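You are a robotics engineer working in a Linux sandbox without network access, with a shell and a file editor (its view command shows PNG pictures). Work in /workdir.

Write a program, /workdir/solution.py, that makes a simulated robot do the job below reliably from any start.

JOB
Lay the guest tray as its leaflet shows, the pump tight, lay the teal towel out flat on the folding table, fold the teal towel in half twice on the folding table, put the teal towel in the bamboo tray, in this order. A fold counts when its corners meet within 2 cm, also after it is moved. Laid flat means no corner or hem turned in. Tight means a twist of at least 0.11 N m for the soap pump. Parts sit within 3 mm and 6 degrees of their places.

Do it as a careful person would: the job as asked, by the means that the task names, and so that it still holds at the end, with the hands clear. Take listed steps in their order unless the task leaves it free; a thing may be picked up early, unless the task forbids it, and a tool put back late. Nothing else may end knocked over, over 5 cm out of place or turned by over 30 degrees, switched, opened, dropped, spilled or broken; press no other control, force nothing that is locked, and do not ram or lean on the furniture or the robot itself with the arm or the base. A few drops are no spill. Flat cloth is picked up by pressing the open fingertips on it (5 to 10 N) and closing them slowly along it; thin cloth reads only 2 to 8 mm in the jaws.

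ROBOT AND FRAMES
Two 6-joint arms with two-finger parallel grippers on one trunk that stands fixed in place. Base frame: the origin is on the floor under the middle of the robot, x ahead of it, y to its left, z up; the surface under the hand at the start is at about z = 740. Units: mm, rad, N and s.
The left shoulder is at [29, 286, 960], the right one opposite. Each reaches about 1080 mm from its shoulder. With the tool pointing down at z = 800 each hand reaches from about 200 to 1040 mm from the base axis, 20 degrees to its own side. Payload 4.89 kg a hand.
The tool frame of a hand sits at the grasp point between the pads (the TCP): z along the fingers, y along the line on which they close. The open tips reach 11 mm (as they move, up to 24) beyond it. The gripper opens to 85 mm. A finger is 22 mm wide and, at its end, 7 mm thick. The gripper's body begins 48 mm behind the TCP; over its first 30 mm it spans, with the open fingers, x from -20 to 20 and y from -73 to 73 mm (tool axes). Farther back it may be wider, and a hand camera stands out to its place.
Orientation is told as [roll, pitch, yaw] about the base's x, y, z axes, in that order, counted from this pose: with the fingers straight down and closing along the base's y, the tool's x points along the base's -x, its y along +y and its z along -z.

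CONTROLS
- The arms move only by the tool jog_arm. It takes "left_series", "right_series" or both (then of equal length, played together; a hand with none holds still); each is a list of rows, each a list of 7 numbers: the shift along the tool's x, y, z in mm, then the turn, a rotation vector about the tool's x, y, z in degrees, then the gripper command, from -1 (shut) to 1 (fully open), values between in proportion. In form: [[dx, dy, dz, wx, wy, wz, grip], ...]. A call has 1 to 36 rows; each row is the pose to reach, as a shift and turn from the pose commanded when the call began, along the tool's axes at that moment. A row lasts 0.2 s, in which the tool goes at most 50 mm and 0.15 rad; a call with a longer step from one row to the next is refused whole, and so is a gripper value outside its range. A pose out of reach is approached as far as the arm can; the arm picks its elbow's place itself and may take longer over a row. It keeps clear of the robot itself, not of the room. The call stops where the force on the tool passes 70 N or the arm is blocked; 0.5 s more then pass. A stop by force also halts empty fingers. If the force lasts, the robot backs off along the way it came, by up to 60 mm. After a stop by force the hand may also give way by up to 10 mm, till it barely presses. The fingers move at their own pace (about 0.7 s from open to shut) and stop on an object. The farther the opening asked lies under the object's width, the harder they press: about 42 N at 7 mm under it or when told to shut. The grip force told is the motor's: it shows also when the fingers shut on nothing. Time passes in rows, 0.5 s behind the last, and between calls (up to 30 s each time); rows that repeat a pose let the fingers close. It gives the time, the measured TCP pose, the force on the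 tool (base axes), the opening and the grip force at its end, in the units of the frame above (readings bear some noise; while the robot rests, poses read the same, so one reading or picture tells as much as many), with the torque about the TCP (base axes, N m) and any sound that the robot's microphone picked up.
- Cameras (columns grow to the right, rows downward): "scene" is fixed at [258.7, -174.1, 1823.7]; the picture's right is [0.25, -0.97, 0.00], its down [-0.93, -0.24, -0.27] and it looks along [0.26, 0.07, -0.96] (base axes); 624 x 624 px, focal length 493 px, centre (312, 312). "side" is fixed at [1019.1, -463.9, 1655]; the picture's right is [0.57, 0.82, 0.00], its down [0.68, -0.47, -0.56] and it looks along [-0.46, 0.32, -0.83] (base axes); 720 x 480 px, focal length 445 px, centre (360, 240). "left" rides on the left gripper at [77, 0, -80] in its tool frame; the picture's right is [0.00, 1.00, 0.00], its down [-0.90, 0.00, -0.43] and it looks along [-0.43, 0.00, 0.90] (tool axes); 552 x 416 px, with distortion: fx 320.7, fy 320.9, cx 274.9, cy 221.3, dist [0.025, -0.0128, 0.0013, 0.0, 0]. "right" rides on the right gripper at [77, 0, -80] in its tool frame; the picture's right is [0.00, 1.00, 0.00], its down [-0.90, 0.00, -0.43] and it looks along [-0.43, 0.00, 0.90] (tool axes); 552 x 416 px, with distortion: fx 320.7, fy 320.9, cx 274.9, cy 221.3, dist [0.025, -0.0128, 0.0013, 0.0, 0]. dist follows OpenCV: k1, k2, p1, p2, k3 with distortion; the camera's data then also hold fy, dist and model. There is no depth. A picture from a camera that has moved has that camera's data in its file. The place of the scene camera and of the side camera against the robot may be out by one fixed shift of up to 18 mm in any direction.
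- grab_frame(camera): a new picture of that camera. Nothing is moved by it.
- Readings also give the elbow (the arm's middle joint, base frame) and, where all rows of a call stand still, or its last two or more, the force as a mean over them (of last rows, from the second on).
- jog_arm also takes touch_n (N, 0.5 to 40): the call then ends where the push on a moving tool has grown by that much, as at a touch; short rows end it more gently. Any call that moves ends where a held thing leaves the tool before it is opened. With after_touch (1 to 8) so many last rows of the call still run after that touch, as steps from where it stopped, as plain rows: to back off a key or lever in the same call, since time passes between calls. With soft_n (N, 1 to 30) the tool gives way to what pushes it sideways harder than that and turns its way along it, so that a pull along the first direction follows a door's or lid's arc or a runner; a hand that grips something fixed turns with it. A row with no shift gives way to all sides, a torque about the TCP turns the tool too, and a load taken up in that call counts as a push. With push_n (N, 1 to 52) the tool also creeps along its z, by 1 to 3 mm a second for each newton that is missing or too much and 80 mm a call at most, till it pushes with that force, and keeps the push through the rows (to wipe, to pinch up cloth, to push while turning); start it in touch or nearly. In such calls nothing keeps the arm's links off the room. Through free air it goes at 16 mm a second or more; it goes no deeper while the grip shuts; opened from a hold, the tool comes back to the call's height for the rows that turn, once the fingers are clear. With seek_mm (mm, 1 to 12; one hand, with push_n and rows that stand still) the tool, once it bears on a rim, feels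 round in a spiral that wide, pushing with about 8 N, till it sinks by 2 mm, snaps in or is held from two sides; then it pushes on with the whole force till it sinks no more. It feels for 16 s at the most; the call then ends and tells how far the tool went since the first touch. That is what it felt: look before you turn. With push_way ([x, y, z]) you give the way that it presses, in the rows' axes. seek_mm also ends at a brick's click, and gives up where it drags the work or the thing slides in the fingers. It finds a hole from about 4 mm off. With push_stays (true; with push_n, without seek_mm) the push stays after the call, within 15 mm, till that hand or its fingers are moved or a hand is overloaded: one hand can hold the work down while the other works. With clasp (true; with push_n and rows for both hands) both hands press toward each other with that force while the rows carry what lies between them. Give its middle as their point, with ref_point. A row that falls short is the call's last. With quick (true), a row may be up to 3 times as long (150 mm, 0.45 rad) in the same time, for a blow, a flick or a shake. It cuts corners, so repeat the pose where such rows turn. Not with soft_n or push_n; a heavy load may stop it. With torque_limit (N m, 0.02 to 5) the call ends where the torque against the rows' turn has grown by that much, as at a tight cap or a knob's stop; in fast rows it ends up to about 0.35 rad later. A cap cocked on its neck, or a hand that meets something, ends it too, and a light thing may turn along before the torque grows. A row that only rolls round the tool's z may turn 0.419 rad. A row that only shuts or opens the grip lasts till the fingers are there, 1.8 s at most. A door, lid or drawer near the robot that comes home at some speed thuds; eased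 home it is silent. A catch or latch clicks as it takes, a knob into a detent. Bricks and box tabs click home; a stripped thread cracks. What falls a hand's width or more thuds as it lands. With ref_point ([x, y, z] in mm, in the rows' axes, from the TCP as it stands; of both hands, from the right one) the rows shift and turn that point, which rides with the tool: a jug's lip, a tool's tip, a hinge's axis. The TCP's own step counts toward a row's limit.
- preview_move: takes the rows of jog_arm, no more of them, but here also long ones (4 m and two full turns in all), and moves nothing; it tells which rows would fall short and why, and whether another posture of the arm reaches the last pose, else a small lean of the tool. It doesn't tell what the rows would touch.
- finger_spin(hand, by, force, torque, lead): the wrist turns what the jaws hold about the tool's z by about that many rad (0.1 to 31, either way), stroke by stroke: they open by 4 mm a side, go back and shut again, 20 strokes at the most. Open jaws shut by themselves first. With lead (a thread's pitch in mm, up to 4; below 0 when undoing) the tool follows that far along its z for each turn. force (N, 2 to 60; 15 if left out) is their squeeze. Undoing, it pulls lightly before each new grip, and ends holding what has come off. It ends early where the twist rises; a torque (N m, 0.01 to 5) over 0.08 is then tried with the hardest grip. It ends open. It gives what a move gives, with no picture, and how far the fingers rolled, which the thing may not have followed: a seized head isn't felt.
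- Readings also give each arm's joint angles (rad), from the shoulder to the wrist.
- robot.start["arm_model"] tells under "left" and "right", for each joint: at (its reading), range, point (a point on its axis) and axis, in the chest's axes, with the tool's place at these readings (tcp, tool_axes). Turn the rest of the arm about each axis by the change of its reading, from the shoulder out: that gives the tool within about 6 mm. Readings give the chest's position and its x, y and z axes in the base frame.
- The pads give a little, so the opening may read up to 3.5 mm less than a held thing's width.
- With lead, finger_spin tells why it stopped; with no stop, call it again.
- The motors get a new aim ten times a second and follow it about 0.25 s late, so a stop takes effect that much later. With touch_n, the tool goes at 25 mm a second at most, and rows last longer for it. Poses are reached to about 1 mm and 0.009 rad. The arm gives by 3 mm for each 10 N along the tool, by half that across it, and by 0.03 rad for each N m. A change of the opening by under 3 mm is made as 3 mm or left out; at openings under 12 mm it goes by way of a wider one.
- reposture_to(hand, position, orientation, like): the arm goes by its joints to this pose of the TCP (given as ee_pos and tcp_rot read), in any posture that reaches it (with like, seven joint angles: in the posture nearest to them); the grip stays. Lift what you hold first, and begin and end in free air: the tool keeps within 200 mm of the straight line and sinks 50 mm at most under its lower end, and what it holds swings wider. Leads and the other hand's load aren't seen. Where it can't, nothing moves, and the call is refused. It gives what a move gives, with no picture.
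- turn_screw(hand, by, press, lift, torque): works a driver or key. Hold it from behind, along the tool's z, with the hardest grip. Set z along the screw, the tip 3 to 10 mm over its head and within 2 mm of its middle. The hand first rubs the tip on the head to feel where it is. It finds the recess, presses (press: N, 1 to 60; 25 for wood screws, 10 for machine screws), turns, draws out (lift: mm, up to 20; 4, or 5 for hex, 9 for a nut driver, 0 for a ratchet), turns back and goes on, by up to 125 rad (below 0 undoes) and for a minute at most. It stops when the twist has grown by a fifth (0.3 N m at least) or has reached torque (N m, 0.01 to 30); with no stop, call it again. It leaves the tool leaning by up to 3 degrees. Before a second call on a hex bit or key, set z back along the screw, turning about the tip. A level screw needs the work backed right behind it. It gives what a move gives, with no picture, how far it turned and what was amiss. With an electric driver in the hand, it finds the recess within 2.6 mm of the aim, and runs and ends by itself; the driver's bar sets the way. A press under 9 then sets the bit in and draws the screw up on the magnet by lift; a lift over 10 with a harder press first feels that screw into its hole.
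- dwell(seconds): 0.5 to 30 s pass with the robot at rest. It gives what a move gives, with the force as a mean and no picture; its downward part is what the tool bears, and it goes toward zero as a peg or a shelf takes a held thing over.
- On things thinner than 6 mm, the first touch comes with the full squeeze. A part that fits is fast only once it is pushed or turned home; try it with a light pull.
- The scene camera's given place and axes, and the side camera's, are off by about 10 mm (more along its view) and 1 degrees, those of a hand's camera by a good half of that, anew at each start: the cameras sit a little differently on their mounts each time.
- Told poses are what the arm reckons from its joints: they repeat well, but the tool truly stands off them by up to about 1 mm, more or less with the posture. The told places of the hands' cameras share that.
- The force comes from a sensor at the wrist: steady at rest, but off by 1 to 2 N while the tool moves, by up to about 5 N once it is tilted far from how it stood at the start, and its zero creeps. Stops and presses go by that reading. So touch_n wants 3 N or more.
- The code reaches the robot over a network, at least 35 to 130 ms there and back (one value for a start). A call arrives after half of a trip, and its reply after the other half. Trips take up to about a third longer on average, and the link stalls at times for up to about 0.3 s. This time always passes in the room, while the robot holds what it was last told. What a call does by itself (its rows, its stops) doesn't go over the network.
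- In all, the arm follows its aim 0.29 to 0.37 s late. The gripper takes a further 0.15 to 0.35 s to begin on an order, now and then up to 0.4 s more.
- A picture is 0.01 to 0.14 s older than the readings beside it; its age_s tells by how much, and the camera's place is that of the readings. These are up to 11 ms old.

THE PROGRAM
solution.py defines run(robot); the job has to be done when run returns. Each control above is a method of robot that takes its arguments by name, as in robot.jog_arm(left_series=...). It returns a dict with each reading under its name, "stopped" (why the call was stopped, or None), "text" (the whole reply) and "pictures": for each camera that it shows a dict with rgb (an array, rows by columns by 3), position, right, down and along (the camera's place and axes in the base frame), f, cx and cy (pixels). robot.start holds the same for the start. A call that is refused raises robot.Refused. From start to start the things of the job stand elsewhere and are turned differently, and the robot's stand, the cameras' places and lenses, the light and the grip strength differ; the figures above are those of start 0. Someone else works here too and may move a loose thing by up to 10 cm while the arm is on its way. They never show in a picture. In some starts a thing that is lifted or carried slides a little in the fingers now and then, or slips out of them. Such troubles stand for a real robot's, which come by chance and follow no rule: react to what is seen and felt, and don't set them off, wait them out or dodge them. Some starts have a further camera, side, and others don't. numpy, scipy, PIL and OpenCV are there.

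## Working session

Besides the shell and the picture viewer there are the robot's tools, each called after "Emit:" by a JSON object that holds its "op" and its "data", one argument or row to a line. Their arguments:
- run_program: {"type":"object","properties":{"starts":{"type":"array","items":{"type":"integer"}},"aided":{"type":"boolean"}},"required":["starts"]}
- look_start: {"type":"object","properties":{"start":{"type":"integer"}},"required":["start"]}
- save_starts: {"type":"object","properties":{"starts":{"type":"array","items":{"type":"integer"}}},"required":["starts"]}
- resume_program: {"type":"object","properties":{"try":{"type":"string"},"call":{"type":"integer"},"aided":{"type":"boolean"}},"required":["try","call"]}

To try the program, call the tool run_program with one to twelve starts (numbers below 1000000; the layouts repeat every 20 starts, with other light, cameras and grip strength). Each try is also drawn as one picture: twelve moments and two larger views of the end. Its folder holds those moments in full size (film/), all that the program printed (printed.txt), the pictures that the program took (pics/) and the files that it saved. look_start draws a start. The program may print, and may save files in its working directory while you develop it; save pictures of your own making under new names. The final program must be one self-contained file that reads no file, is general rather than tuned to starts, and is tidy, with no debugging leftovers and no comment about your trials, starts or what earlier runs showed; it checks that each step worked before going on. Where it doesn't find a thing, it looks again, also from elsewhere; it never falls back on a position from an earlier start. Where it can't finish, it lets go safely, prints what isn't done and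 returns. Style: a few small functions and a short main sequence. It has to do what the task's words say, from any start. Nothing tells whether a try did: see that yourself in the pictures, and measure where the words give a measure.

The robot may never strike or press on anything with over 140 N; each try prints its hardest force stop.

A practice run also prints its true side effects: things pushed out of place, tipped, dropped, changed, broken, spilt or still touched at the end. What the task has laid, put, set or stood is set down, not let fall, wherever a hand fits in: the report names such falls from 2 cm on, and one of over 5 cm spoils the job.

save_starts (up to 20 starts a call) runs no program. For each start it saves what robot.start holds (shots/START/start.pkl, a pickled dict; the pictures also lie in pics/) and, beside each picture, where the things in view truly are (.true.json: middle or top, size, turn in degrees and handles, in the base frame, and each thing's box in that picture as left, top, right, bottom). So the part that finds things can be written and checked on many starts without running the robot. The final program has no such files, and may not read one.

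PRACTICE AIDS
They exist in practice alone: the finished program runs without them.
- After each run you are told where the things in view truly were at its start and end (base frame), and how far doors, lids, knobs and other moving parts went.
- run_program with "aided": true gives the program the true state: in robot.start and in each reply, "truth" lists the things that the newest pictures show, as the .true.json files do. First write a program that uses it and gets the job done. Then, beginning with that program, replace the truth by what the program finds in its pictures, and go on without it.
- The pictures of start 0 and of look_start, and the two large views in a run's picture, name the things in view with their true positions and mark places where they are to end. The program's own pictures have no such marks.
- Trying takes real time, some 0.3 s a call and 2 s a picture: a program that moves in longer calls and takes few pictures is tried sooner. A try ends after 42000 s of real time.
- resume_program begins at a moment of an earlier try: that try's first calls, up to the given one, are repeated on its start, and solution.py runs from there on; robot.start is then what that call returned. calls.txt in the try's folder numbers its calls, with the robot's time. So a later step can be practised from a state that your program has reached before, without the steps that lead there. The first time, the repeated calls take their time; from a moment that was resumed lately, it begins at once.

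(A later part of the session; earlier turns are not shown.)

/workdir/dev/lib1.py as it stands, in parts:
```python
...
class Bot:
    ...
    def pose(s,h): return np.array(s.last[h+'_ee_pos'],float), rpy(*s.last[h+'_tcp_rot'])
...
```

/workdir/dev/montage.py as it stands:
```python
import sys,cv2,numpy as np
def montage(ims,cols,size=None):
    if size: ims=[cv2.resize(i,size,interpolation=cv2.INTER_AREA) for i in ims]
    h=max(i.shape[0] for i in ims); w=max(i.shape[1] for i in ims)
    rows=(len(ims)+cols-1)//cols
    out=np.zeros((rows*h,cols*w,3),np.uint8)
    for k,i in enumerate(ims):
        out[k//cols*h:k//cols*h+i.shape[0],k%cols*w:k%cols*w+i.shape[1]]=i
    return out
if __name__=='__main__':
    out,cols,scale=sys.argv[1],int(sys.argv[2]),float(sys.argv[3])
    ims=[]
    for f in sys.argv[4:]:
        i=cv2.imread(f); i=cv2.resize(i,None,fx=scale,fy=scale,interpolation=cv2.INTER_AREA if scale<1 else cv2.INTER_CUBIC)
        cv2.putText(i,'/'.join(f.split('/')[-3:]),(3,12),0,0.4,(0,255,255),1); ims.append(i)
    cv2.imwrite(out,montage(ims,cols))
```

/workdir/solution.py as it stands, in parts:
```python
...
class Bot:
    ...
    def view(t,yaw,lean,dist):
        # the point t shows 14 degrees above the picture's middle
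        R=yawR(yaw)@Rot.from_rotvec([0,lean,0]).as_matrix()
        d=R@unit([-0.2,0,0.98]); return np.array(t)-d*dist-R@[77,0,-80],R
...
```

View /workdir/view/c.png

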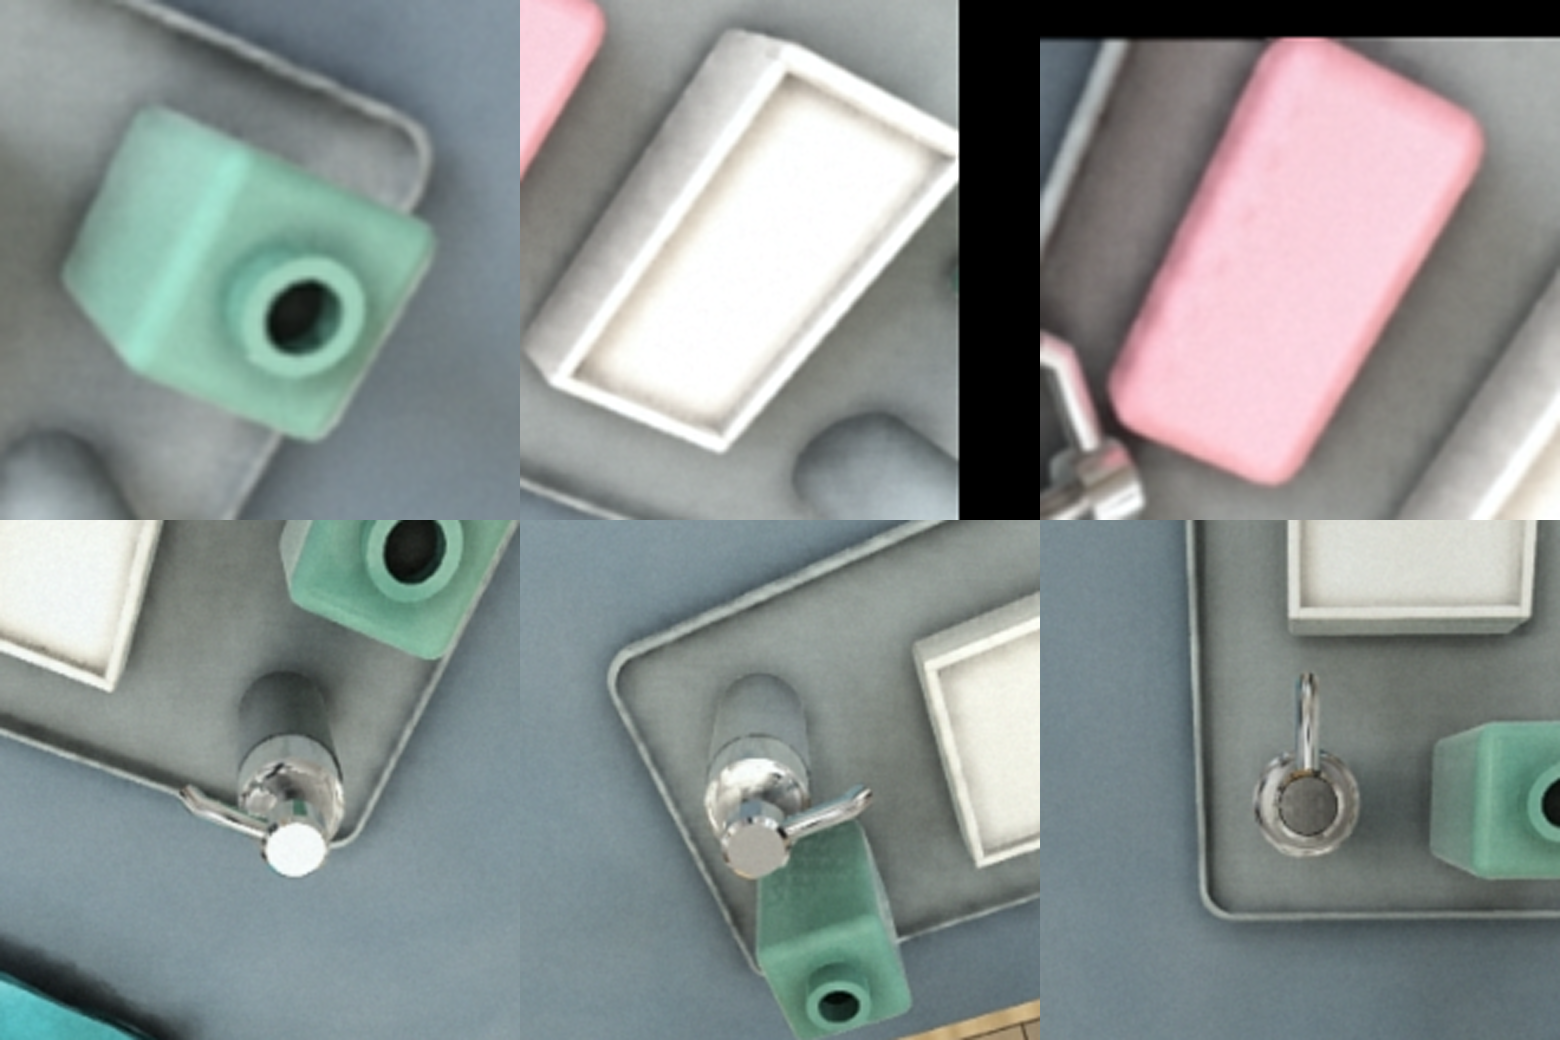

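```bash
mkdir -p /workdir/src; cd /workdir; cat > src/a_base.py <<'E'
"""Lays the guest tray, flattens and folds the teal towel, and puts it in the bamboo tray."""
from collections import namedtuple
from itertools import combinations, product

import cv2
import numpy as np
from numpy.linalg import norm
from scipy import ndimage
from scipy.optimize import least_squares
from scipy.spatial.transform import Rotation

HANDS = ("left", "right")
TABLE = 740.0
UP = np.array([0.0, 0.0, 1.0])


class Trouble(Exception):
    """A step did not work."""


# ---------------------------------------------------------------- geometry

def unit(v):
    return np.asarray(v, float) / max(norm(v), 1e-9)


def at(xy, z):
    return np.array([xy[0], xy[1], z], float)


def heading(angle):
    return np.array([np.cos(angle), np.sin(angle)])


def bearing(v):
    return np.arctan2(v[1], v[0])


def across(v):
    return np.array([-v[1], v[0]])


def wrap(angle, period=2 * np.pi, near=0.0):
    return (angle - near + period / 2) % period - period / 2 + near


def turn(vector):
    return Rotation.from_rotvec(vector).as_matrix()


def tool_axes(yaw=0.0, pitch=0.0, roll=0.0):
    return Rotation.from_euler("xyz", [roll, pitch, yaw]).as_matrix() @ np.diag([-1.0, 1.0, -1.0])


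def placed(points, pose):
    """Points of a thing's own frame in the base frame; pose is x, y, z of its foot and its yaw."""
    return np.asarray(points, float) @ turn(UP * pose[3]).T + pose[:3]
E
cat > src/b_view.py <<'E'


# ---------------------------------------------------------------- pictures

class View:
    """An undistorted hand-camera picture; mount is the camera's measured offset (mm, rad)."""

    def __init__(self, picture, mount, loaded=False):
        self.focal = np.array([picture["f"], picture.get("fy", picture["f"])])
        self.centre = np.array([picture["cx"], picture["cy"]])
        lens = np.r_[np.c_[np.diag(self.focal), self.centre], [UP]]
        height, width = picture["rgb"].shape[:2]
        maps = cv2.initUndistortRectifyMap(lens, np.array(picture.get("dist", np.zeros(5)), float), None,
                                           lens, (width, height), cv2.CV_32FC1)
        self.rgb = cv2.remap(picture["rgb"].astype(np.float32), *maps, cv2.INTER_LINEAR,
                             borderMode=cv2.BORDER_REPLICATE)
        self.told = np.array(picture["position"]), np.c_[picture["right"], picture["down"], picture["along"]]
        self.mount = mount
        column, row = maps
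        fingers = (row > 215) if loaded else (row > 262) & (abs(column - width / 2) > 100)
        self.clear = ~fingers & (np.minimum(column, row) > 2) & (column < width - 3) & (row < height - 3)

    def frame(self):
        origin, axes = self.told
        return origin + axes @ self.mount[:3], axes @ turn(self.mount[3:])

    def project(self, points):
        origin, axes = self.frame()
        seen = (points - origin) @ axes
        return seen[..., :2] / np.maximum(seen[..., 2:], 1) * self.focal + self.centre

    def on_level(self, pixels, z):
        origin, axes = self.frame()
        flat = (np.asarray(pixels, float) - self.centre) / self.focal
        rays = flat @ axes[:, :2].T + axes[:, 2]
        return origin + rays * (z - origin[2]) / np.minimum(rays[..., 2:], -0.05)

    def sample(self, image, pixels):
        """Values of an image at a 2-D array of pixels; zero outside it."""
        return cv2.remap(image.astype(np.float32), pixels.astype(np.float32), None, cv2.INTER_LINEAR)
E
cat > src/c_fit.py <<'E'


# ---------------------------------------------------------------- rigid things

Shape = namedtuple("Shape", "name size radius contrast")
TRAY = Shape("bamboo tray", (324, 226, 20), 0, (1.0, 0.3, -1.3))
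BOTTLE = Shape("bottle", (44, 44, 72), 3, (-1.0, 1.4, -0.4))
DISH = Shape("dish", (54, 80, 27), 1, (0.2, 0.2, 0.2))
SOAP = Shape("soap", (38, 64, 22), 5, (1.5, -1.5, 0.0))


def corners_of(size, inset=0.0):
    half = np.array(size) / 2
    return np.array(list(product((-1, 1), repeat=3))) * (half - inset) + UP * half[2]


def find_edges(view, shape, pose, reach):
    """Pairs points of the shape's outline with the nearest picture edge of the right contrast."""
    own = corners_of(shape.size, shape.radius)
    pixels = view.project(placed(own, pose))
    hull = cv2.convexHull(pixels.astype(np.float32), returnPoints=False).ravel()
    points, normals = [], []
    for a, b in zip(hull, np.roll(hull, -1)):
        share = np.linspace(0.08, 0.92, min(int(norm(pixels[b] - pixels[a]) / 3), 30))[:, None]
        points.append(own[a] + share * (own[b] - own[a]))
        normals.append(np.ones_like(share) * unit(-across(pixels[b] - pixels[a])))
    points, normals = np.concatenate(points), np.concatenate(normals)
    if not len(points):
        return points, normals, np.zeros(0), 1
    world = placed(points, pose)
    origin, axes = view.frame()
    swell = shape.radius * view.focal[0] / np.maximum((world - origin) @ axes[:, 2], 1)
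    steps = np.arange(-reach - 3, reach + 3.1, 0.5)
    start = view.project(world)
    lines = start[:, None] + (swell[:, None] + steps)[..., None] * normals[:, None]
    level = view.sample(view.rgb @ np.float32(shape.contrast), lines)
    fall = -ndimage.gaussian_filter1d(level, 2.0, axis=1, order=1)
    rows, best = np.arange(len(fall)), fall[:, 6:-6].argmax(1) + 6
    before, peak, after = (fall[rows, best + k] for k in (-1, 0, 1))
    offset = steps[best] + 0.25 * (after - before) / np.maximum(2 * peak - before - after, 1e-6)
    visible = view.sample(view.clear, lines).min(1) > 0.99
    good = visible & (peak > 1.2) & (peak >= np.maximum(before, after))
    targets = (start * normals).sum(1) + offset
    return points[good], normals[good], targets[good], max(visible.sum(), 1)


def edge_errors(view, edges, pose):
    points, normals, targets, _ = edges
    return (view.project(placed(points, pose)) * normals).sum(1) - targets
E
cat > dev/ds.py <<'E'
import pickle,glob,sys,numpy as np
np.set_printoptions(precision=2,suppress=True,linewidth=220)
def load(*parts):
    g={}
    for p in parts: exec(compile(open(glob.glob(f'/workdir/src/{p}_*.py')[0]).read(),p,'exec'),g)
    return g
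def datasets():
    for f in sorted(glob.glob('/workdir/runs/008*/data.pkl')):
        D=pickle.load(open(f,'rb')); T={}
        for d in D:
            for x in d['truth']:
                if 'centre' in x: T[x['name']]=x
                elif x['name']=='folding table': T['table']=x
        yield f[-12:-9],D,T
def tpose(t): return np.array([*t['centre'][:2],t['foot_top_z'][0],np.radians(t['yaw']+90)])
NAMES={'bamboo tray':'bamboo tray','bottle':'square soap bottle','dish':'soap dish','soap':'guest soap'}
E
cat > dev/t_cal.py <<'E'
from ds import *
globals().update(load('a','b','c'))
def calib(views,shapes,poses,mount):
    poses=np.array(poses)
    for reach in (12,8,4,2.5,2):
        E=[(v,k,find_edges(v,s,poses[k],reach)) for v in views for k,s in enumerate(shapes)]
        def f(x):
            mount[:]=x[:6]*[1,1,1,.002,.002,.002]; poses[:,[0,1,3]]=x[6:].reshape(-1,3)*[1,1,.01]
            return np.concatenate([edge_errors(v,e,poses[k]) for v,k,e in E]+[x[:6]/5*0.5])
        r=least_squares(f,np.r_[mount/[1,1,1,.002,.002,.002],(poses[:,[0,1,3]]/[1,1,.01]).ravel()],loss='cauchy',f_scale=reach/5,max_nfev=15)
        res=f(r.x)
    return poses,res,E
if __name__=='__main__':
  import time
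  for n,D,T in datasets():
    for h,shapes in (('left',[BOTTLE,DISH,SOAP]),('right',[TRAY])):
        m=np.zeros(6); V=[View(d['pic'],m) for d in D if d['hand']==h and d['tag'] in('over','cal')]
        P0=np.array([tpose(T[NAMES[s.name]]) for s in shapes]); t=time.time()
        P,res,E=calib(V,shapes,P0,m)
        print(n,h[0],m[:3],np.degrees(m[3:]),'rms %.2f med %.2f'%(res.std(),np.median(abs(res))),((P-P0)[:,[0,1,3]]*[1,1,57.3]).ravel(),np.array([np.median(np.concatenate([edge_errors(v,e,P[k]) for v,kk,e in E if kk==k])) for k in range(len(shapes))]),'%.1fs'%(time.time()-t))
E
cd dev; python3 t_cal.py
```

```text
101 l [ 3.52 -0.89  7.27] [-0.49  0.14 -0.62] rms 0.66 med 0.26 [-0.03  1.36  0.72 -1.03  0.14  0.43 -0.9   0.79  0.26] [ 0.06  0.04 -0.2 ] 0.3s
101 r [ 6.76  1.49 -6.06] [-0.09 -0.03 -0.45] rms 0.22 med 0.14 [-1.55 -0.61 -0.28] [-0.04] 0.1s
103 l [ 0.32  5.78 -8.89] [ 0.58 -0.38  0.05] rms 0.70 med 0.29 [2.19 1.39 0.24 1.33 1.14 0.04 1.75 0.52 0.24] [ 0.16  0.03 -0.58] 0.3s
103 r [ 0.15 -3.8   0.81] [ 0.49 -0.24 -0.4 ] rms 0.38 med 0.09 [0.15 1.6  0.15] [0.01] 0.1s
104 l [-2.71 -2.64 -0.06] [-0.95  0.52 -1.77] rms 0.52 med 0.23 [-0.83  2.59  1.43 -1.37 -0.38  1.69 -1.07 -2.29  1.75] [ 0.01  0.03 -0.17] 0.3s
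104 r [-4.7  -1.39  1.47] [-0.4  -0.62  0.17] rms 0.16 med 0.10 [-0.1  -0.29  0.09] [-0.02] 0.1s
105 l [ -3.43  -2.25 -14.23] [-0.91 -0.28  2.12] rms 0.57 med 0.21 [ 1.8  -0.29 -0.59 -1.11  0.54 -1.35 -1.2   2.94 -1.46] [ 0.02  0.07 -0.13] 0.3s
105 r [ 2.92  4.12 -7.15] [ 0.01 -0.25  0.02] rms 0.16 med 0.10 [0.54 0.35 0.04] [-0.04] 0.1s
106 l [-3.17  2.29  0.34] [-0.12  0.49 -0.37] rms 0.50 med 0.23 [ 1.69  1.5   1.3   0.56 -0.23  0.8   0.33 -0.3   0.75] [-0.07  0.05 -0.11] 0.3s
106 r [ 1.05 -2.49  6.69] [-0.67 -0.01  0.06] rms 0.17 med 0.11 [-0.18  0.49  0.21] [-0.03] 0.1s
109 l [  5.3   -1.66 -11.2 ] [ 0.01 -0.3  -0.12] rms 0.59 med 0.22 [ 0.69  2.74  2.41 -1.54  1.23  0.23 -1.62  1.98  0.1 ] [ 0.06  0.07 -0.13] 0.3s
109 r [0.43 0.18 5.06] [-0.69 -0.47  0.14] rms 0.17 med 0.12 [-0.3   0.04 -0.38] [-0.03] 0.1s
110 l [ 2.21 -7.26 -6.6 ] [-0.97 -0.66  0.1 ] rms 0.59 med 0.22 [ 0.03  0.81  1.04 -0.86 -0.67  0.25 -0.59 -0.39  0.13] [ 0.05  0.04 -0.08] 0.3s
110 r [-0.27 -2.62 -4.6 ] [ 0.21  0.14 -0.57] rms 0.15 med 0.09 [-0.38  0.38  0.6 ] [-0.03] 0.1s
112 l [ 3.77 -7.64  1.52] [-0.6   0.22 -0.5 ] rms 0.53 med 0.24 [ 0.51  1.9   2.12 -0.14 -0.07  1.22 -0.01 -1.66  1.09] [ 0.01  0.09 -0.2 ] 0.3s
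112 r [ -2.57  -1.71 -14.73] [-0.32  0.29 -0.26] rms 0.16 med 0.09 [ 1.38 -0.75 -0.38] [-0.03] 0.1s
113 l [ 3.7  -0.45 -4.42] [-0.36 -0.05  0.12] rms 0.61 med 0.22 [ 0.34  0.02  0.71 -1.5  -0.15  0.04 -1.42 -0.48 -0.08] [ 0.19  0.02 -0.12] 0.3s
113 r [ 1.98 -0.24 -1.45] [-0.23 -0.21 -0.51] rms 0.20 med 0.08 [-0.38 -0.5  -0.43] [-0.03] 0.1s
114 l [-2.54 -7.52 -1.87] [-1.04  0.22 -1.04] rms 0.58 med 0.25 [-0.26  2.21  1.56 -0.7  -0.34  0.97 -0.75 -2.12  0.88] [ 0.08  0.06 -0.14] 0.3s
114 r [-1.56 -0.69 -3.04] [-0.01  0.75 -0.94] rms 0.17 med 0.10 [ 0.6  -0.08  0.06] [-0.02] 0.1s
116 l [-6.97 -1.35 -1.28] [-1.06  0.2  -0.7 ] rms 0.57 med 0.27 [ 0.99  1.58  1.   -0.5   0.3   1.24 -0.72 -1.14  0.84] [-0.01  0.13 -0.27] 0.3s
116 r [ 4.99 -3.1  14.12] [ 0.14 -0.84  0.13] rms 0.16 med 0.08 [2.22 0.42 0.41] [0.] 0.1s
117 l [-9.2  -6.19  3.63] [-0.49  0.65 -0.57] rms 0.54 med 0.23 [ 0.32  2.28  1.53 -0.67  1.05  1.3  -0.9  -0.24  1.31] [-0.07  0.06 -0.08] 0.3s
117 r [ 3.59 -1.35 -0.71] [-0.29  0.18  0.15] rms 0.13 med 0.09 [1.07 0.15 0.58] [-0.03] 0.1s
```

```bash
cd /workdir/dev; cat > t_shape.py <<'E'
from t_cal import *
from montage import montage
ims=[]
DS=list(datasets())
def score(shapes,draw=False):
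    out=[]
    for n,D,T in DS[:8]:
        m=np.zeros(6); V=[View(d['pic'],m) for d in D if d['hand']=='left' and d['tag'] in('over','cal','pump')]
        P0=np.array([tpose(T[NAMES[s.name]]) for s in shapes])
        P,res,E=calib(V,shapes,P0,m)
        out.append([np.median(abs(np.concatenate([edge_errors(v,e,P[k]) for v,kk,e in E if kk==k]))) for k in range(3)]+list(abs(P-P0)[:,:2].mean(1)))
        if draw and n in('104','106'):
            for v,k,e in E:
                if len(e[0])<20 or v is V[0]: continue
                c=v.project(P[k][:3]+[0,0,shapes[k].size[2]/2]); r=50
                M=np.array([[3,0,150-3*c[0]],[0,3,150-3*c[1]]]); im=cv2.warpAffine(v.rgb,M,(300,300),flags=cv2.INTER_CUBIC)[...,::-1].clip(0,255).astype(np.uint8).copy()
                for q,nn,er in zip(v.project(placed(e[0],P[k])),e[1],edge_errors(v,e,P[k])):
                    a=(q-c)*3+150; cv2.line(im,tuple(a.astype(int)),tuple((a-nn*er*12).astype(int)),(0,0,255),1)
                ims.append(im)
    return np.mean(out,0)
if __name__=='__main__':
    print(score([BOTTLE,DISH,SOAP],True)); cv2.imwrite('../view/m.png',montage(ims[:30],6))
E
python3 t_shape.py
```

```text
[0.58 0.19 0.3  0.83 0.75 0.81]
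```

View /workdir/view/m.png

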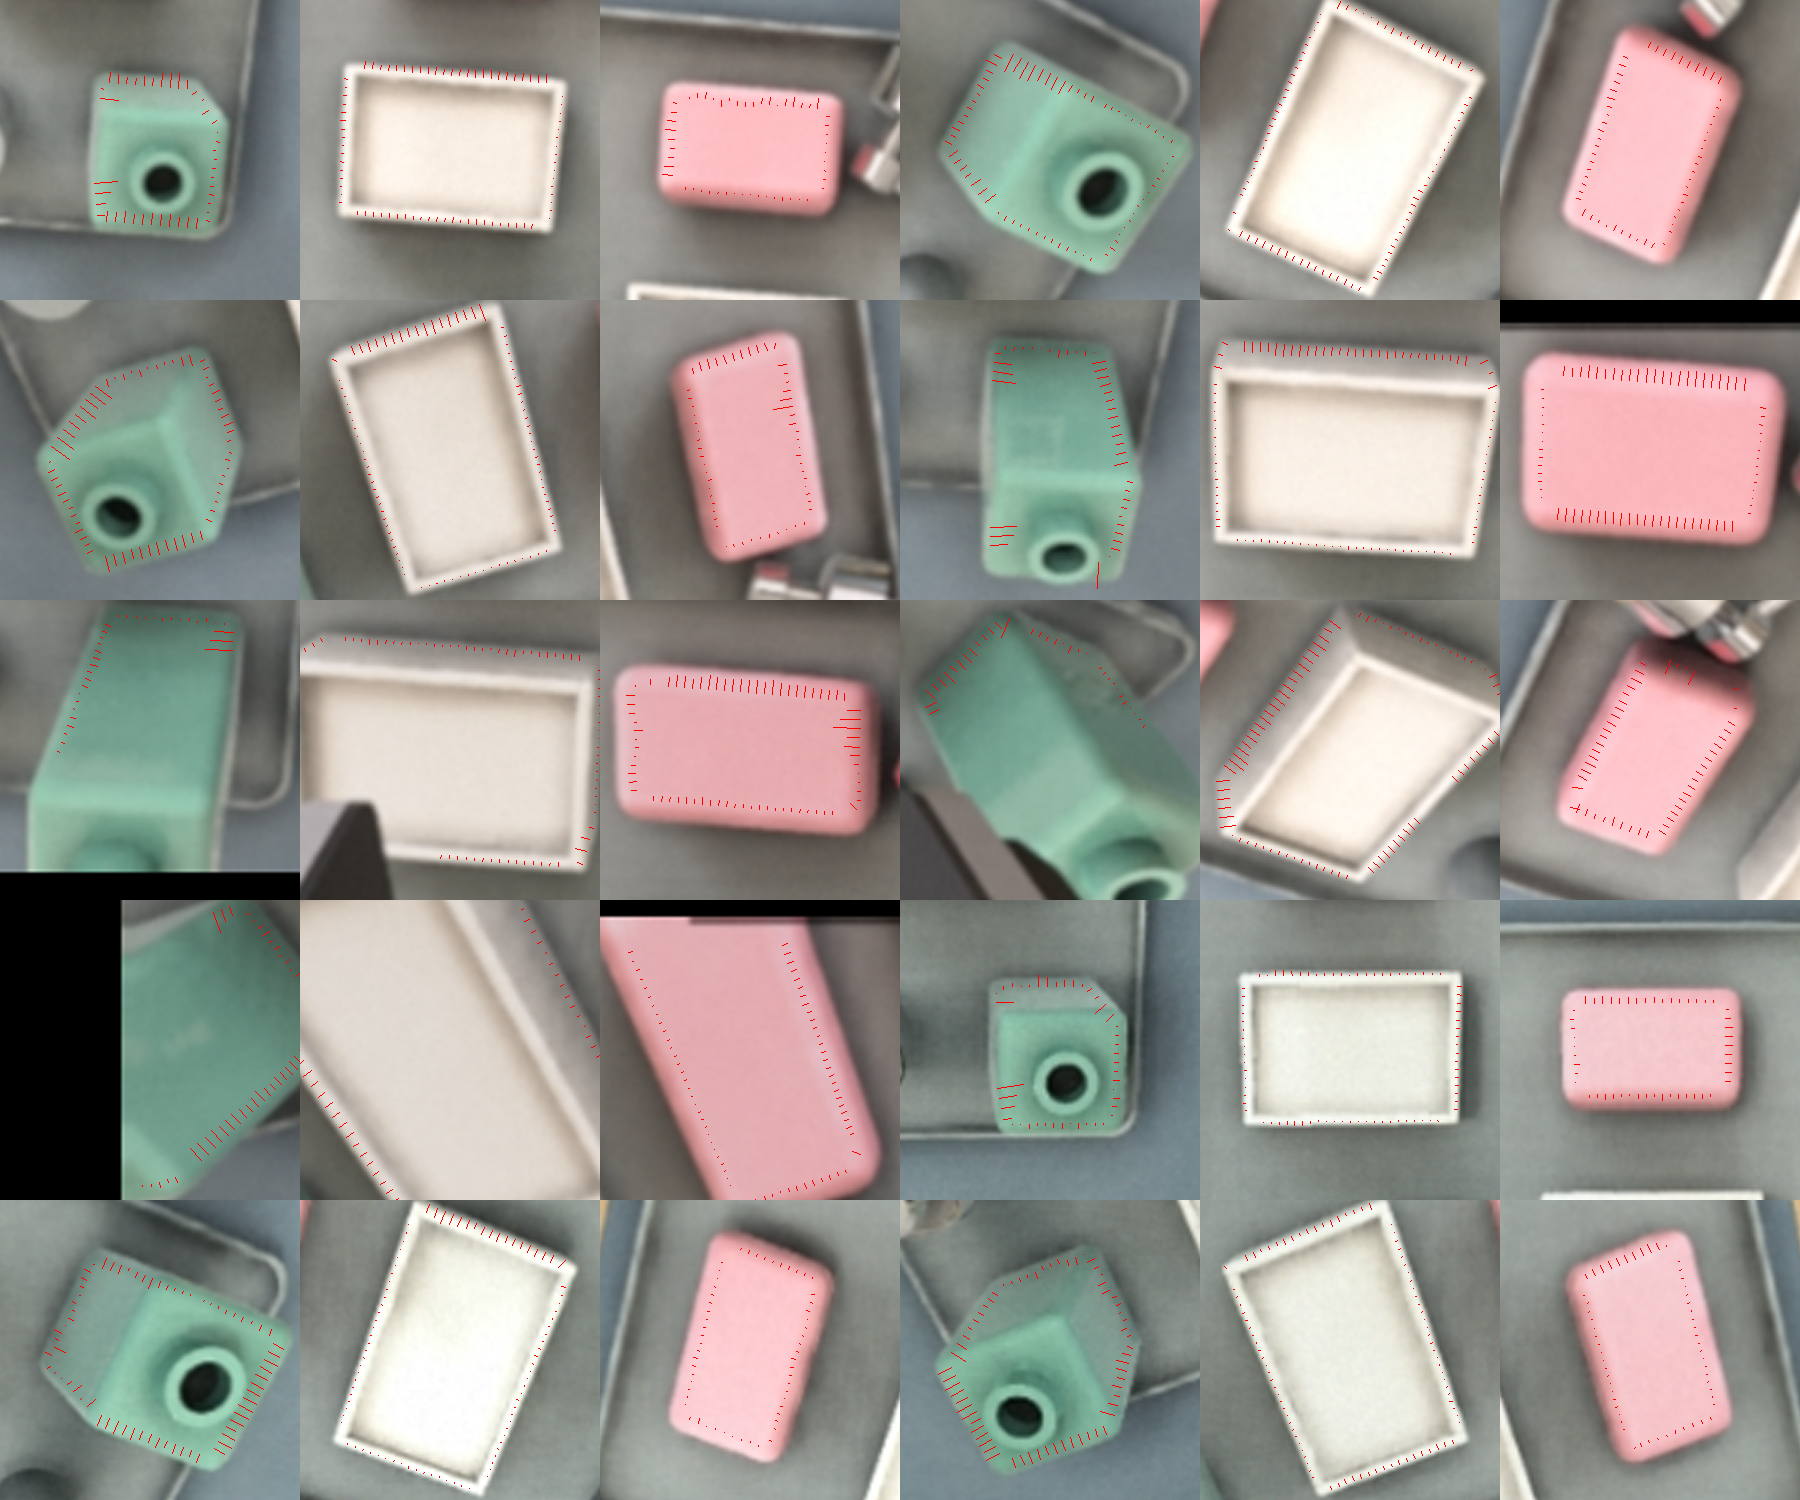

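```bash
cd /workdir/dev; cat > t_pocket.py <<'E'
from t_cal import *
acc=[]
S=4
gx,gy=np.meshgrid(np.arange(40,170,1/S),np.arange(-120,120,1/S),indexing='ij')
for n,D,T in datasets():
    m=np.zeros(6); V=[View(d['pic'],m) for d in D if d['hand']=='right' and d['tag'] in('over','cal','pocket')]
    P0=np.array([tpose(T['bamboo tray'])]); P,res,E=calib(V,[TRAY],P0,m)
    print(n,m[:3],np.degrees(m[3:]),res.std(),((P-P0)[:,[0,1,3]]*[1,1,57.3]).ravel())
    ims=[v.sample(v.rgb,v.project(placed(np.dstack([gx,gy,0*gx+20]),P[0]))) for v in V[-3:]]
    acc.append(ims)
acc=np.array(acc); A=acc.mean(0)
cv2.imwrite('../view/m.png',np.vstack([np.hstack([A[0],A[1]]),np.hstack([A[2],acc[3,0]])])[...,::-1])
L=A.mean(0).mean(2)
from scipy.signal import find_peaks
def pk(prof,ax):
    g=ndimage.gaussian_filter1d(prof,2,order=1); i,_=find_peaks(abs(g),height=0.5); return [(ax[k],round(float(g[k]),1)) for k in i]
for L in A.mean(3):
    print('y',[(float(a),b) for a,b in pk(L[(gx[:,0]>105)&(gx[:,0]<125)].mean(0),gy[0])])
    print('x sq',[(float(a),b) for a,b in pk(L[:,(gy[0]>45)&(gy[0]<70)].mean(1),gx[:,0])])
    print('x ob',[(float(a),b) for a,b in pk(L[:,(gy[0]>-65)&(gy[0]<-15)].mean(1),gx[:,0])])
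E
python3 t_pocket.py
```

```text
101 [ 6.05  1.05 -6.28] [-0.15  0.04 -0.41] 0.24332622386465286 [-1.46 -0.64 -0.28]
103 [ 0.75 -3.73  0.76] [ 0.5 -0.3 -0.4] 0.38088694056401806 [0.08 1.64 0.13]
104 [-4.16 -0.72  1.36] [-0.32 -0.65  0.06] 0.18609118885262801 [-0.14 -0.24  0.18]
105 [ 2.1   5.07 -7.31] [ 0.1  -0.19  0.12] 0.21918346524523818 [ 0.53  0.22 -0.04]
106 [ 0.3  -0.33  6.76] [-0.4   0.08  0.07] 0.247222538275219 [-0.3   0.38  0.25]
109 [0.84 1.01 4.95] [-0.6  -0.55  0.27] 0.19818543482369083 [-0.34  0.04 -0.53]
110 [ 0.51 -2.02 -4.57] [ 0.28  0.01 -0.4 ] 0.20844770693326056 [-0.44  0.36  0.4 ]
112 [ -2.18  -0.84 -14.83] [-0.22  0.27 -0.36] 0.251773237390685 [ 1.33 -0.75 -0.27]
113 [ 1.04 -0.02 -1.61] [-0.21 -0.11 -0.48] 0.25404138645048746 [-0.32 -0.53 -0.41]
114 [-0.32  0.28 -3.03] [ 0.11  0.63 -1.01] 0.3686076765441829 [ 0.59 -0.07  0.07]
116 [ 4.21 -2.23 14.1 ] [ 0.24 -0.75  0.11] 0.29914534481355787 [2.12 0.32 0.48]
117 [ 2.81 -0.43 -0.9 ] [-0.19  0.24  0.29] 0.23784578435662013 [0.99 0.1  0.48]
y [(-116.0, -0.9), (-113.0, 7.7), (-109.0, -1.7), (-104.5, 1.8), (-95.25, -1.0), (-88.5, 1.1), (-82.75, -9.1), (-79.0, -0.8), (-77.0, 0.7), (-73.25, 2.3), (-63.0, -0.9), (-57.0, 1.4), (-52.5, -1.4), (-47.5, 0.8), (-38.25, -1.5), (-34.0, 1.5), (-29.25, -1.1), (-22.75, 1.3), (-15.25, -1.7), (-11.5, 0.8), (-6.5, -2.6), (-1.0, 10.6), (3.5, -1.2), (8.5, 1.7), (13.5, -1.4), (20.5, 1.4), (25.75, -1.5), (30.75, 1.3), (37.0, -8.8), (45.75, 1.5), (52.0, -1.0), (56.25, 1.5), (62.25, -1.0), (70.0, 0.7), (74.75, -2.8), (77.5, -2.2), (80.0, 1.0), (83.0, 10.6), (85.25, -0.9), (89.25, 1.5), (95.75, -1.5), (101.0, 1.4), (107.0, -1.4), (113.0, -5.3), (117.25, 0.8)]
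x sq [(61.5, -1.5), (63.75, 5.4), (87.75, -9.5), (92.25, 2.3), (129.25, -1.7), (133.25, 5.9), (161.5, -11.2), (164.75, 1.0)]
x ob [(61.25, -1.4), (63.75, 4.9), (82.75, -8.9), (87.5, 2.3), (102.25, 0.7), (105.25, 0.5), (134.0, -1.6), (137.0, 4.7), (161.75, -11.4), (165.25, 1.0)]
y [(-115.25, -1.2), (-112.75, 9.4), (-108.75, -1.9), (-104.25, 1.8), (-95.0, -1.1), (-88.75, 1.1), (-83.0, -8.1), (-80.75, -3.2), (-76.25, 2.2), (-70.75, 0.8), (-66.0, -1.0), (-60.0, 1.4), (-55.5, -1.4), (-50.75, 0.6), (-47.75, 0.7), (-41.5, -1.6), (-37.25, 1.3), (-32.5, -1.0), (-26.0, 1.1), (-18.5, -1.6), (-14.5, 0.7), (-9.75, -2.3), (-4.5, 0.6), (-1.0, 8.9), (3.5, -1.1), (8.5, 1.6), (13.5, -1.3), (20.25, 1.4), (25.5, -1.4), (31.0, 1.3), (37.0, -7.6), (42.75, 2.0), (48.75, -0.9), (52.5, 1.4), (58.5, -1.1), (66.25, 0.8), (70.75, -2.3), (74.0, -3.7), (77.0, 1.2), (82.75, 10.0), (85.5, -0.9), (89.25, 1.5), (95.75, -1.5), (101.0, 1.5), (106.75, -1.4), (113.0, -3.3)]
x sq [(59.25, -1.7), (62.25, 4.4), (88.0, -8.9), (91.5, 0.9), (102.75, 0.6), (124.25, -1.4), (128.0, 0.6), (133.75, 6.9), (162.0, -8.1), (164.75, 0.7)]
x ob [(41.25, 0.9), (48.0, 0.6), (59.75, -1.6), (62.25, 5.7), (65.5, -0.6), (83.25, -10.5), (86.0, 1.5), (97.25, 0.7), (129.25, -1.7), (132.25, 2.2), (135.75, 0.9), (138.5, 3.7), (162.0, -8.2), (165.0, 0.8)]
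y [(-116.0, -0.5), (-113.0, 4.7), (-109.25, -1.8), (-104.75, 1.7), (-95.0, -1.2), (-88.5, 1.2), (-82.75, -9.1), (-76.25, -1.0), (-74.0, 3.1), (-69.25, 2.0), (-59.25, -1.1), (-53.25, 1.4), (-48.5, -1.5), (-40.5, 0.7), (-34.75, -1.6), (-30.5, 1.4), (-25.5, -1.1), (-19.25, 1.1), (-11.75, -1.7), (-3.5, -2.2), (-1.25, 8.9), (3.25, -1.1), (8.25, 1.6), (13.5, -1.4), (20.25, 1.4), (25.5, -1.4), (30.75, 1.3), (37.25, -8.7), (40.5, 2.2), (49.75, 1.4), (55.5, -0.8), (59.25, 1.4), (65.25, -0.9), (73.0, 0.9), (77.5, -2.8), (82.75, 8.6), (85.0, -1.1), (89.0, 1.5), (95.75, -1.4), (100.5, 1.5), (106.75, -1.4), (112.75, -7.1), (115.5, 1.1)]
x sq [(45.75, 1.4), (50.75, 1.6), (60.25, -1.2), (62.5, 5.6), (88.25, -11.1), (91.5, 1.3), (103.0, 0.6), (124.75, -1.7), (128.0, 1.0), (133.75, 6.2), (162.0, -8.7), (165.0, 0.8)]
x ob [(60.0, -1.7), (62.5, 4.7), (83.25, -10.3), (86.75, 1.3), (98.25, 0.8), (129.25, -1.5), (132.75, 1.0), (136.0, 1.0), (138.75, 4.3), (162.0, -8.0), (165.0, 0.7), (166.25, 0.7)][ WARN:0@2.897] global loadsave.cpp:1063 imwrite_ Unsupported depth image for selected encoder is fallbacked to CV_8U.
```

View /workdir/view/m.png

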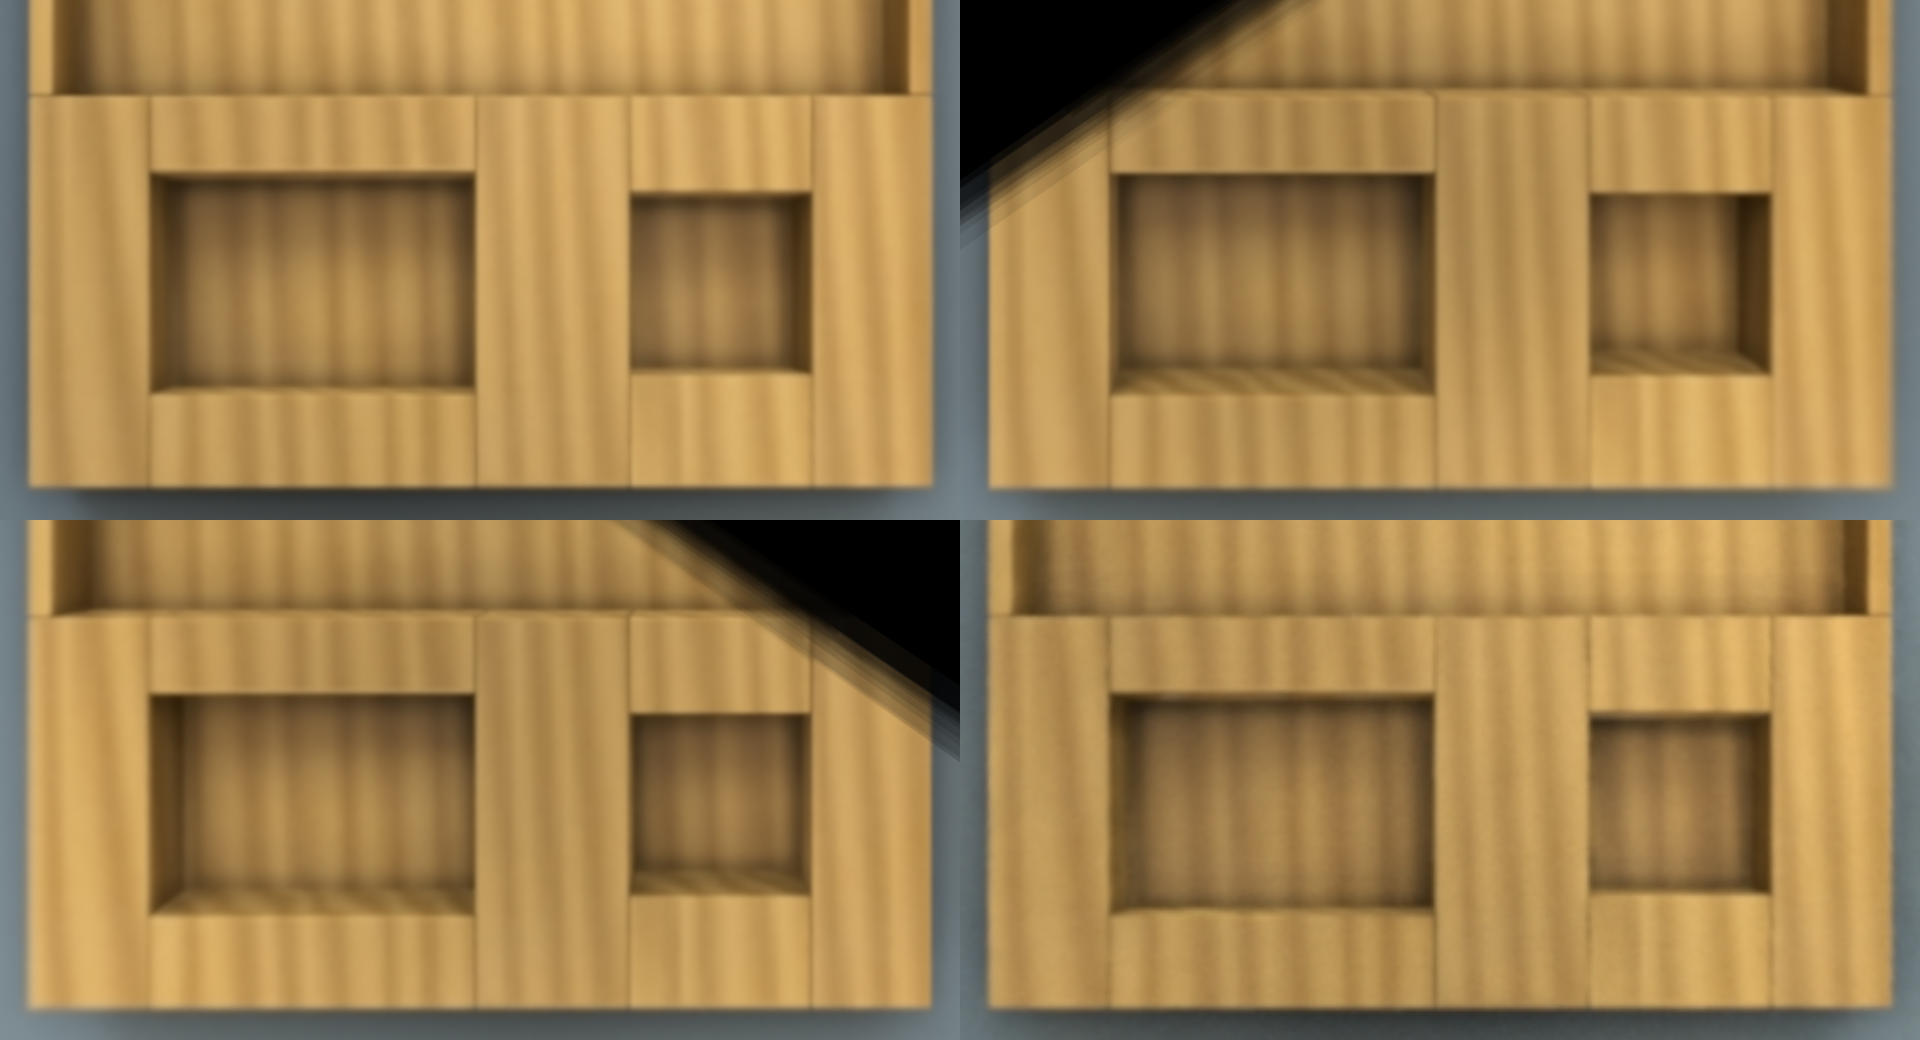

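```bash
cd /workdir
python3 - <<'E'
import json,glob,numpy as np
for s in range(20):
    T={}
    for f in glob.glob(f'shots/{s}/pics/*.true.json'):
        for x in json.load(open(f))['things']:
            if 'centre' in x: T[x['name']]=x
            elif x['name']=='folding table': T['table']=x
    d=lambda n,b:int(np.hypot(*(np.array(T[n]['centre'][:2])-b))) if n in T else -1
    R=(60,-420);L=(60,420); tr=T['bamboo tray']; y=np.radians(tr['yaw']+90); c,sn=np.cos(y),np.sin(y)
    pk=lambda o:np.array(tr['centre'][:2])+[111*c-o*sn,111*sn+o*c]
    print(s,'R:',[d(n,R) for n in('square soap bottle','soap dish','guest soap','soap pump')],'L pockets',[int(np.hypot(*(pk(o)-L))) for o in(60,-42)],'pk',pk(60).round(),'tray',tr['centre'][:2],tr['yaw'],'towel',T['teal towel']['centre'][:2],'soaptray',T['soap things tray']['centre'][:2],'front',T['table']['top'][0]-390,'leaf',T['guest tray leaflet']['centre'][:2],T['guest tray leaflet']['yaw'], 'pump',T['soap pump']['centre'],T['soap pump']['tilt'])
E
```

```text
0 R: [847, 773, 740, 783] L pockets [1038, 1111] pk [ 676. -416.] tray [556.0, -456.0] -100.0 towel [594.0, -110.0] soaptray [488.0, 228.0] front 350.0 leaf [886.0, -125.0] -100.0 pump [556.0, 187.0, 801.0] 0Traceback (most recent call last):
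  File "<stdin>", line 11, in <module>
KeyError: 'guest tray leaflet'
```

```bash
cd /workdir; python3 - <<'E'
import json,glob,numpy as np
for s in range(20):
    T={}
    for f in glob.glob(f'shots/{s}/pics/*.true.json'):
        for x in json.load(open(f))['things']:
            if 'centre' in x: T[x['name']]=x
            elif x['name']=='folding table': T['table']=x
    d=lambda n,b:int(np.hypot(*(np.array(T[n]['centre'][:2])-b))) if n in T else -1
    g=lambda n,k='centre':[int(v) for v in T[n][k][:2]] if n in T else None
    R=(60,-420);L=(60,420); tr=T['bamboo tray']; y=np.radians(tr['yaw']+90); c,sn=np.cos(y),np.sin(y)
    pk=lambda o:np.array(tr['centre'][:2])+[111*c-o*sn,111*sn+o*c]
    print(s,'R:',[d(n,R) for n in('square soap bottle','soap dish','guest soap','soap pump')],'Lp',[int(np.hypot(*(pk(o)-L))) for o in(60,-42)],'pk',pk(60).astype(int),'tray',g('bamboo tray'),int(tr['yaw']+90),'towel',g('teal towel'),'st',g('soap things tray'),'fr',int(T['table']['top'][0]-390),'leaf',g('guest tray leaflet'),'pump',g('soap pump'),T['soap pump']['tilt'])
E
```

```text
0 R: [847, 773, 740, 783] Lp [1038, 1111] pk [ 675 -416] tray [556, -456] -10 towel [594, -110] st [488, 228] fr 350 leaf [886, -125] pump [556, 187] 0
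1 R: [1059, 982, 942, 862] Lp [921, 991] pk [ 752 -188] tray [641, -248] 0 towel [681, 30] st [594, 408] fr 450 leaf None pump [465, 342] 111
2 R: [960, 880, 838, 900] Lp [863, 933] pk [ 662 -198] tray [547, -249] -5 towel [536, 60] st [490, 351] fr 350 leaf None pump [565, 325] 0
3 R: [846, 767, 723, 722] Lp [1109, 1182] pk [ 673 -504] tray [552, -538] -13 towel [532, -57] st [500, 212] fr 350 leaf None pump [561, 100] 90
4 R: [905, 833, 800, 856] Lp [878, 949] pk [ 667 -214] tray [552, -265] -5 towel [578, 13] st [498, 291] fr 350 leaf [872, -69] pump [390, 370] 104
5 R: [807, 732, 694, 809] Lp [913, 1011] pk [ 599 -317] tray [512, -409] 18 towel [503, -156] st [437, 211] fr 300 leaf [879, -168] pump [440, 295] 90
6 R: [893, 825, 796, 827] Lp [768, 866] pk [ 536 -182] tray [458, -281] 23 towel [455, 84] st [391, 338] fr 250 leaf [772, -28] pump [463, 303] 0
7 R: [938, 860, 818, 879] Lp [875, 968] pk [ 694 -182] tray [614, -280] 22 towel [600, 35] st [539, 298] fr 400 leaf [958, -87] pump [612, 265] 0
8 R: [850, 775, 741, 787] Lp [946, 1034] pk [ 607 -352] tray [500, -418] 3 towel [530, -85] st [444, 257] fr 300 leaf [855, -139] pump [515, 223] 0
9 R: [944, 878, 850, 836] Lp [852, 944] pk [ 585 -250] tray [488, -331] 11 towel [495, 67] st [444, 371] fr 300 leaf [846, -35] pump [496, 294] 118
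10 R: [980, 909, 876, 803] Lp [932, 1019] pk [ 670 -284] tray [568, -358] 7 towel [575, 21] st [491, 382] fr 350 leaf None pump [358, 326] 110
11 R: [789, 718, 686, 725] Lp [905, 1004] pk [ 586 -317] tray [501, -410] 19 towel [495, -97] st [452, 184] fr 300 leaf [847, -173] pump [519, 142] 0
12 R: [995, 917, 876, 935] Lp [882, 978] pk [ 686 -201] tray [610, -301] 24 towel [653, 56] st [539, 366] fr 400 leaf None pump [612, 335] 0
13 R: [951, 869, 823, 820] Lp [992, 1064] pk [ 745 -296] tray [632, -351] -3 towel [662, -31] st [606, 262] fr 450 leaf None pump [448, 303] 90
14 R: [953, 877, 840, 832] Lp [997, 1054] pk [ 689 -353] tray [565, -374] -19 towel [568, -29] st [506, 339] fr 350 leaf None pump [524, 271] 92
15 R: [1008, 937, 905, 943] Lp [900, 991] pk [ 659 -251] tray [566, -337] 14 towel [579, 85] st [489, 416] fr 350 leaf [905, 4] pump [561, 380] 0
16 R: [846, 776, 744, 797] Lp [950, 1047] pk [ 607 -357] tray [517, -446] 16 towel [491, 14] st [439, 260] fr 300 leaf [871, -71] pump [367, 316] 104
17 R: [887, 824, 804, 736] Lp [931, 1003] pk [ 634 -313] tray [515, -355] -9 towel [506, -14] st [443, 312] fr 300 leaf [876, -79] pump [381, 243] 111
18 R: [995, 918, 876, 936] Lp [849, 929] pk [ 685 -153] tray [583, -227] 7 towel [650, 4] st [550, 360] fr 400 leaf None pump [623, 328] 0
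19 R: [1005, 932, 896, 870] Lp [820, 899] pk [ 656 -143] tray [551, -213] 5 towel [599, 98] st [489, 410] fr 350 leaf [872, 30] pump [542, 305] 90
```

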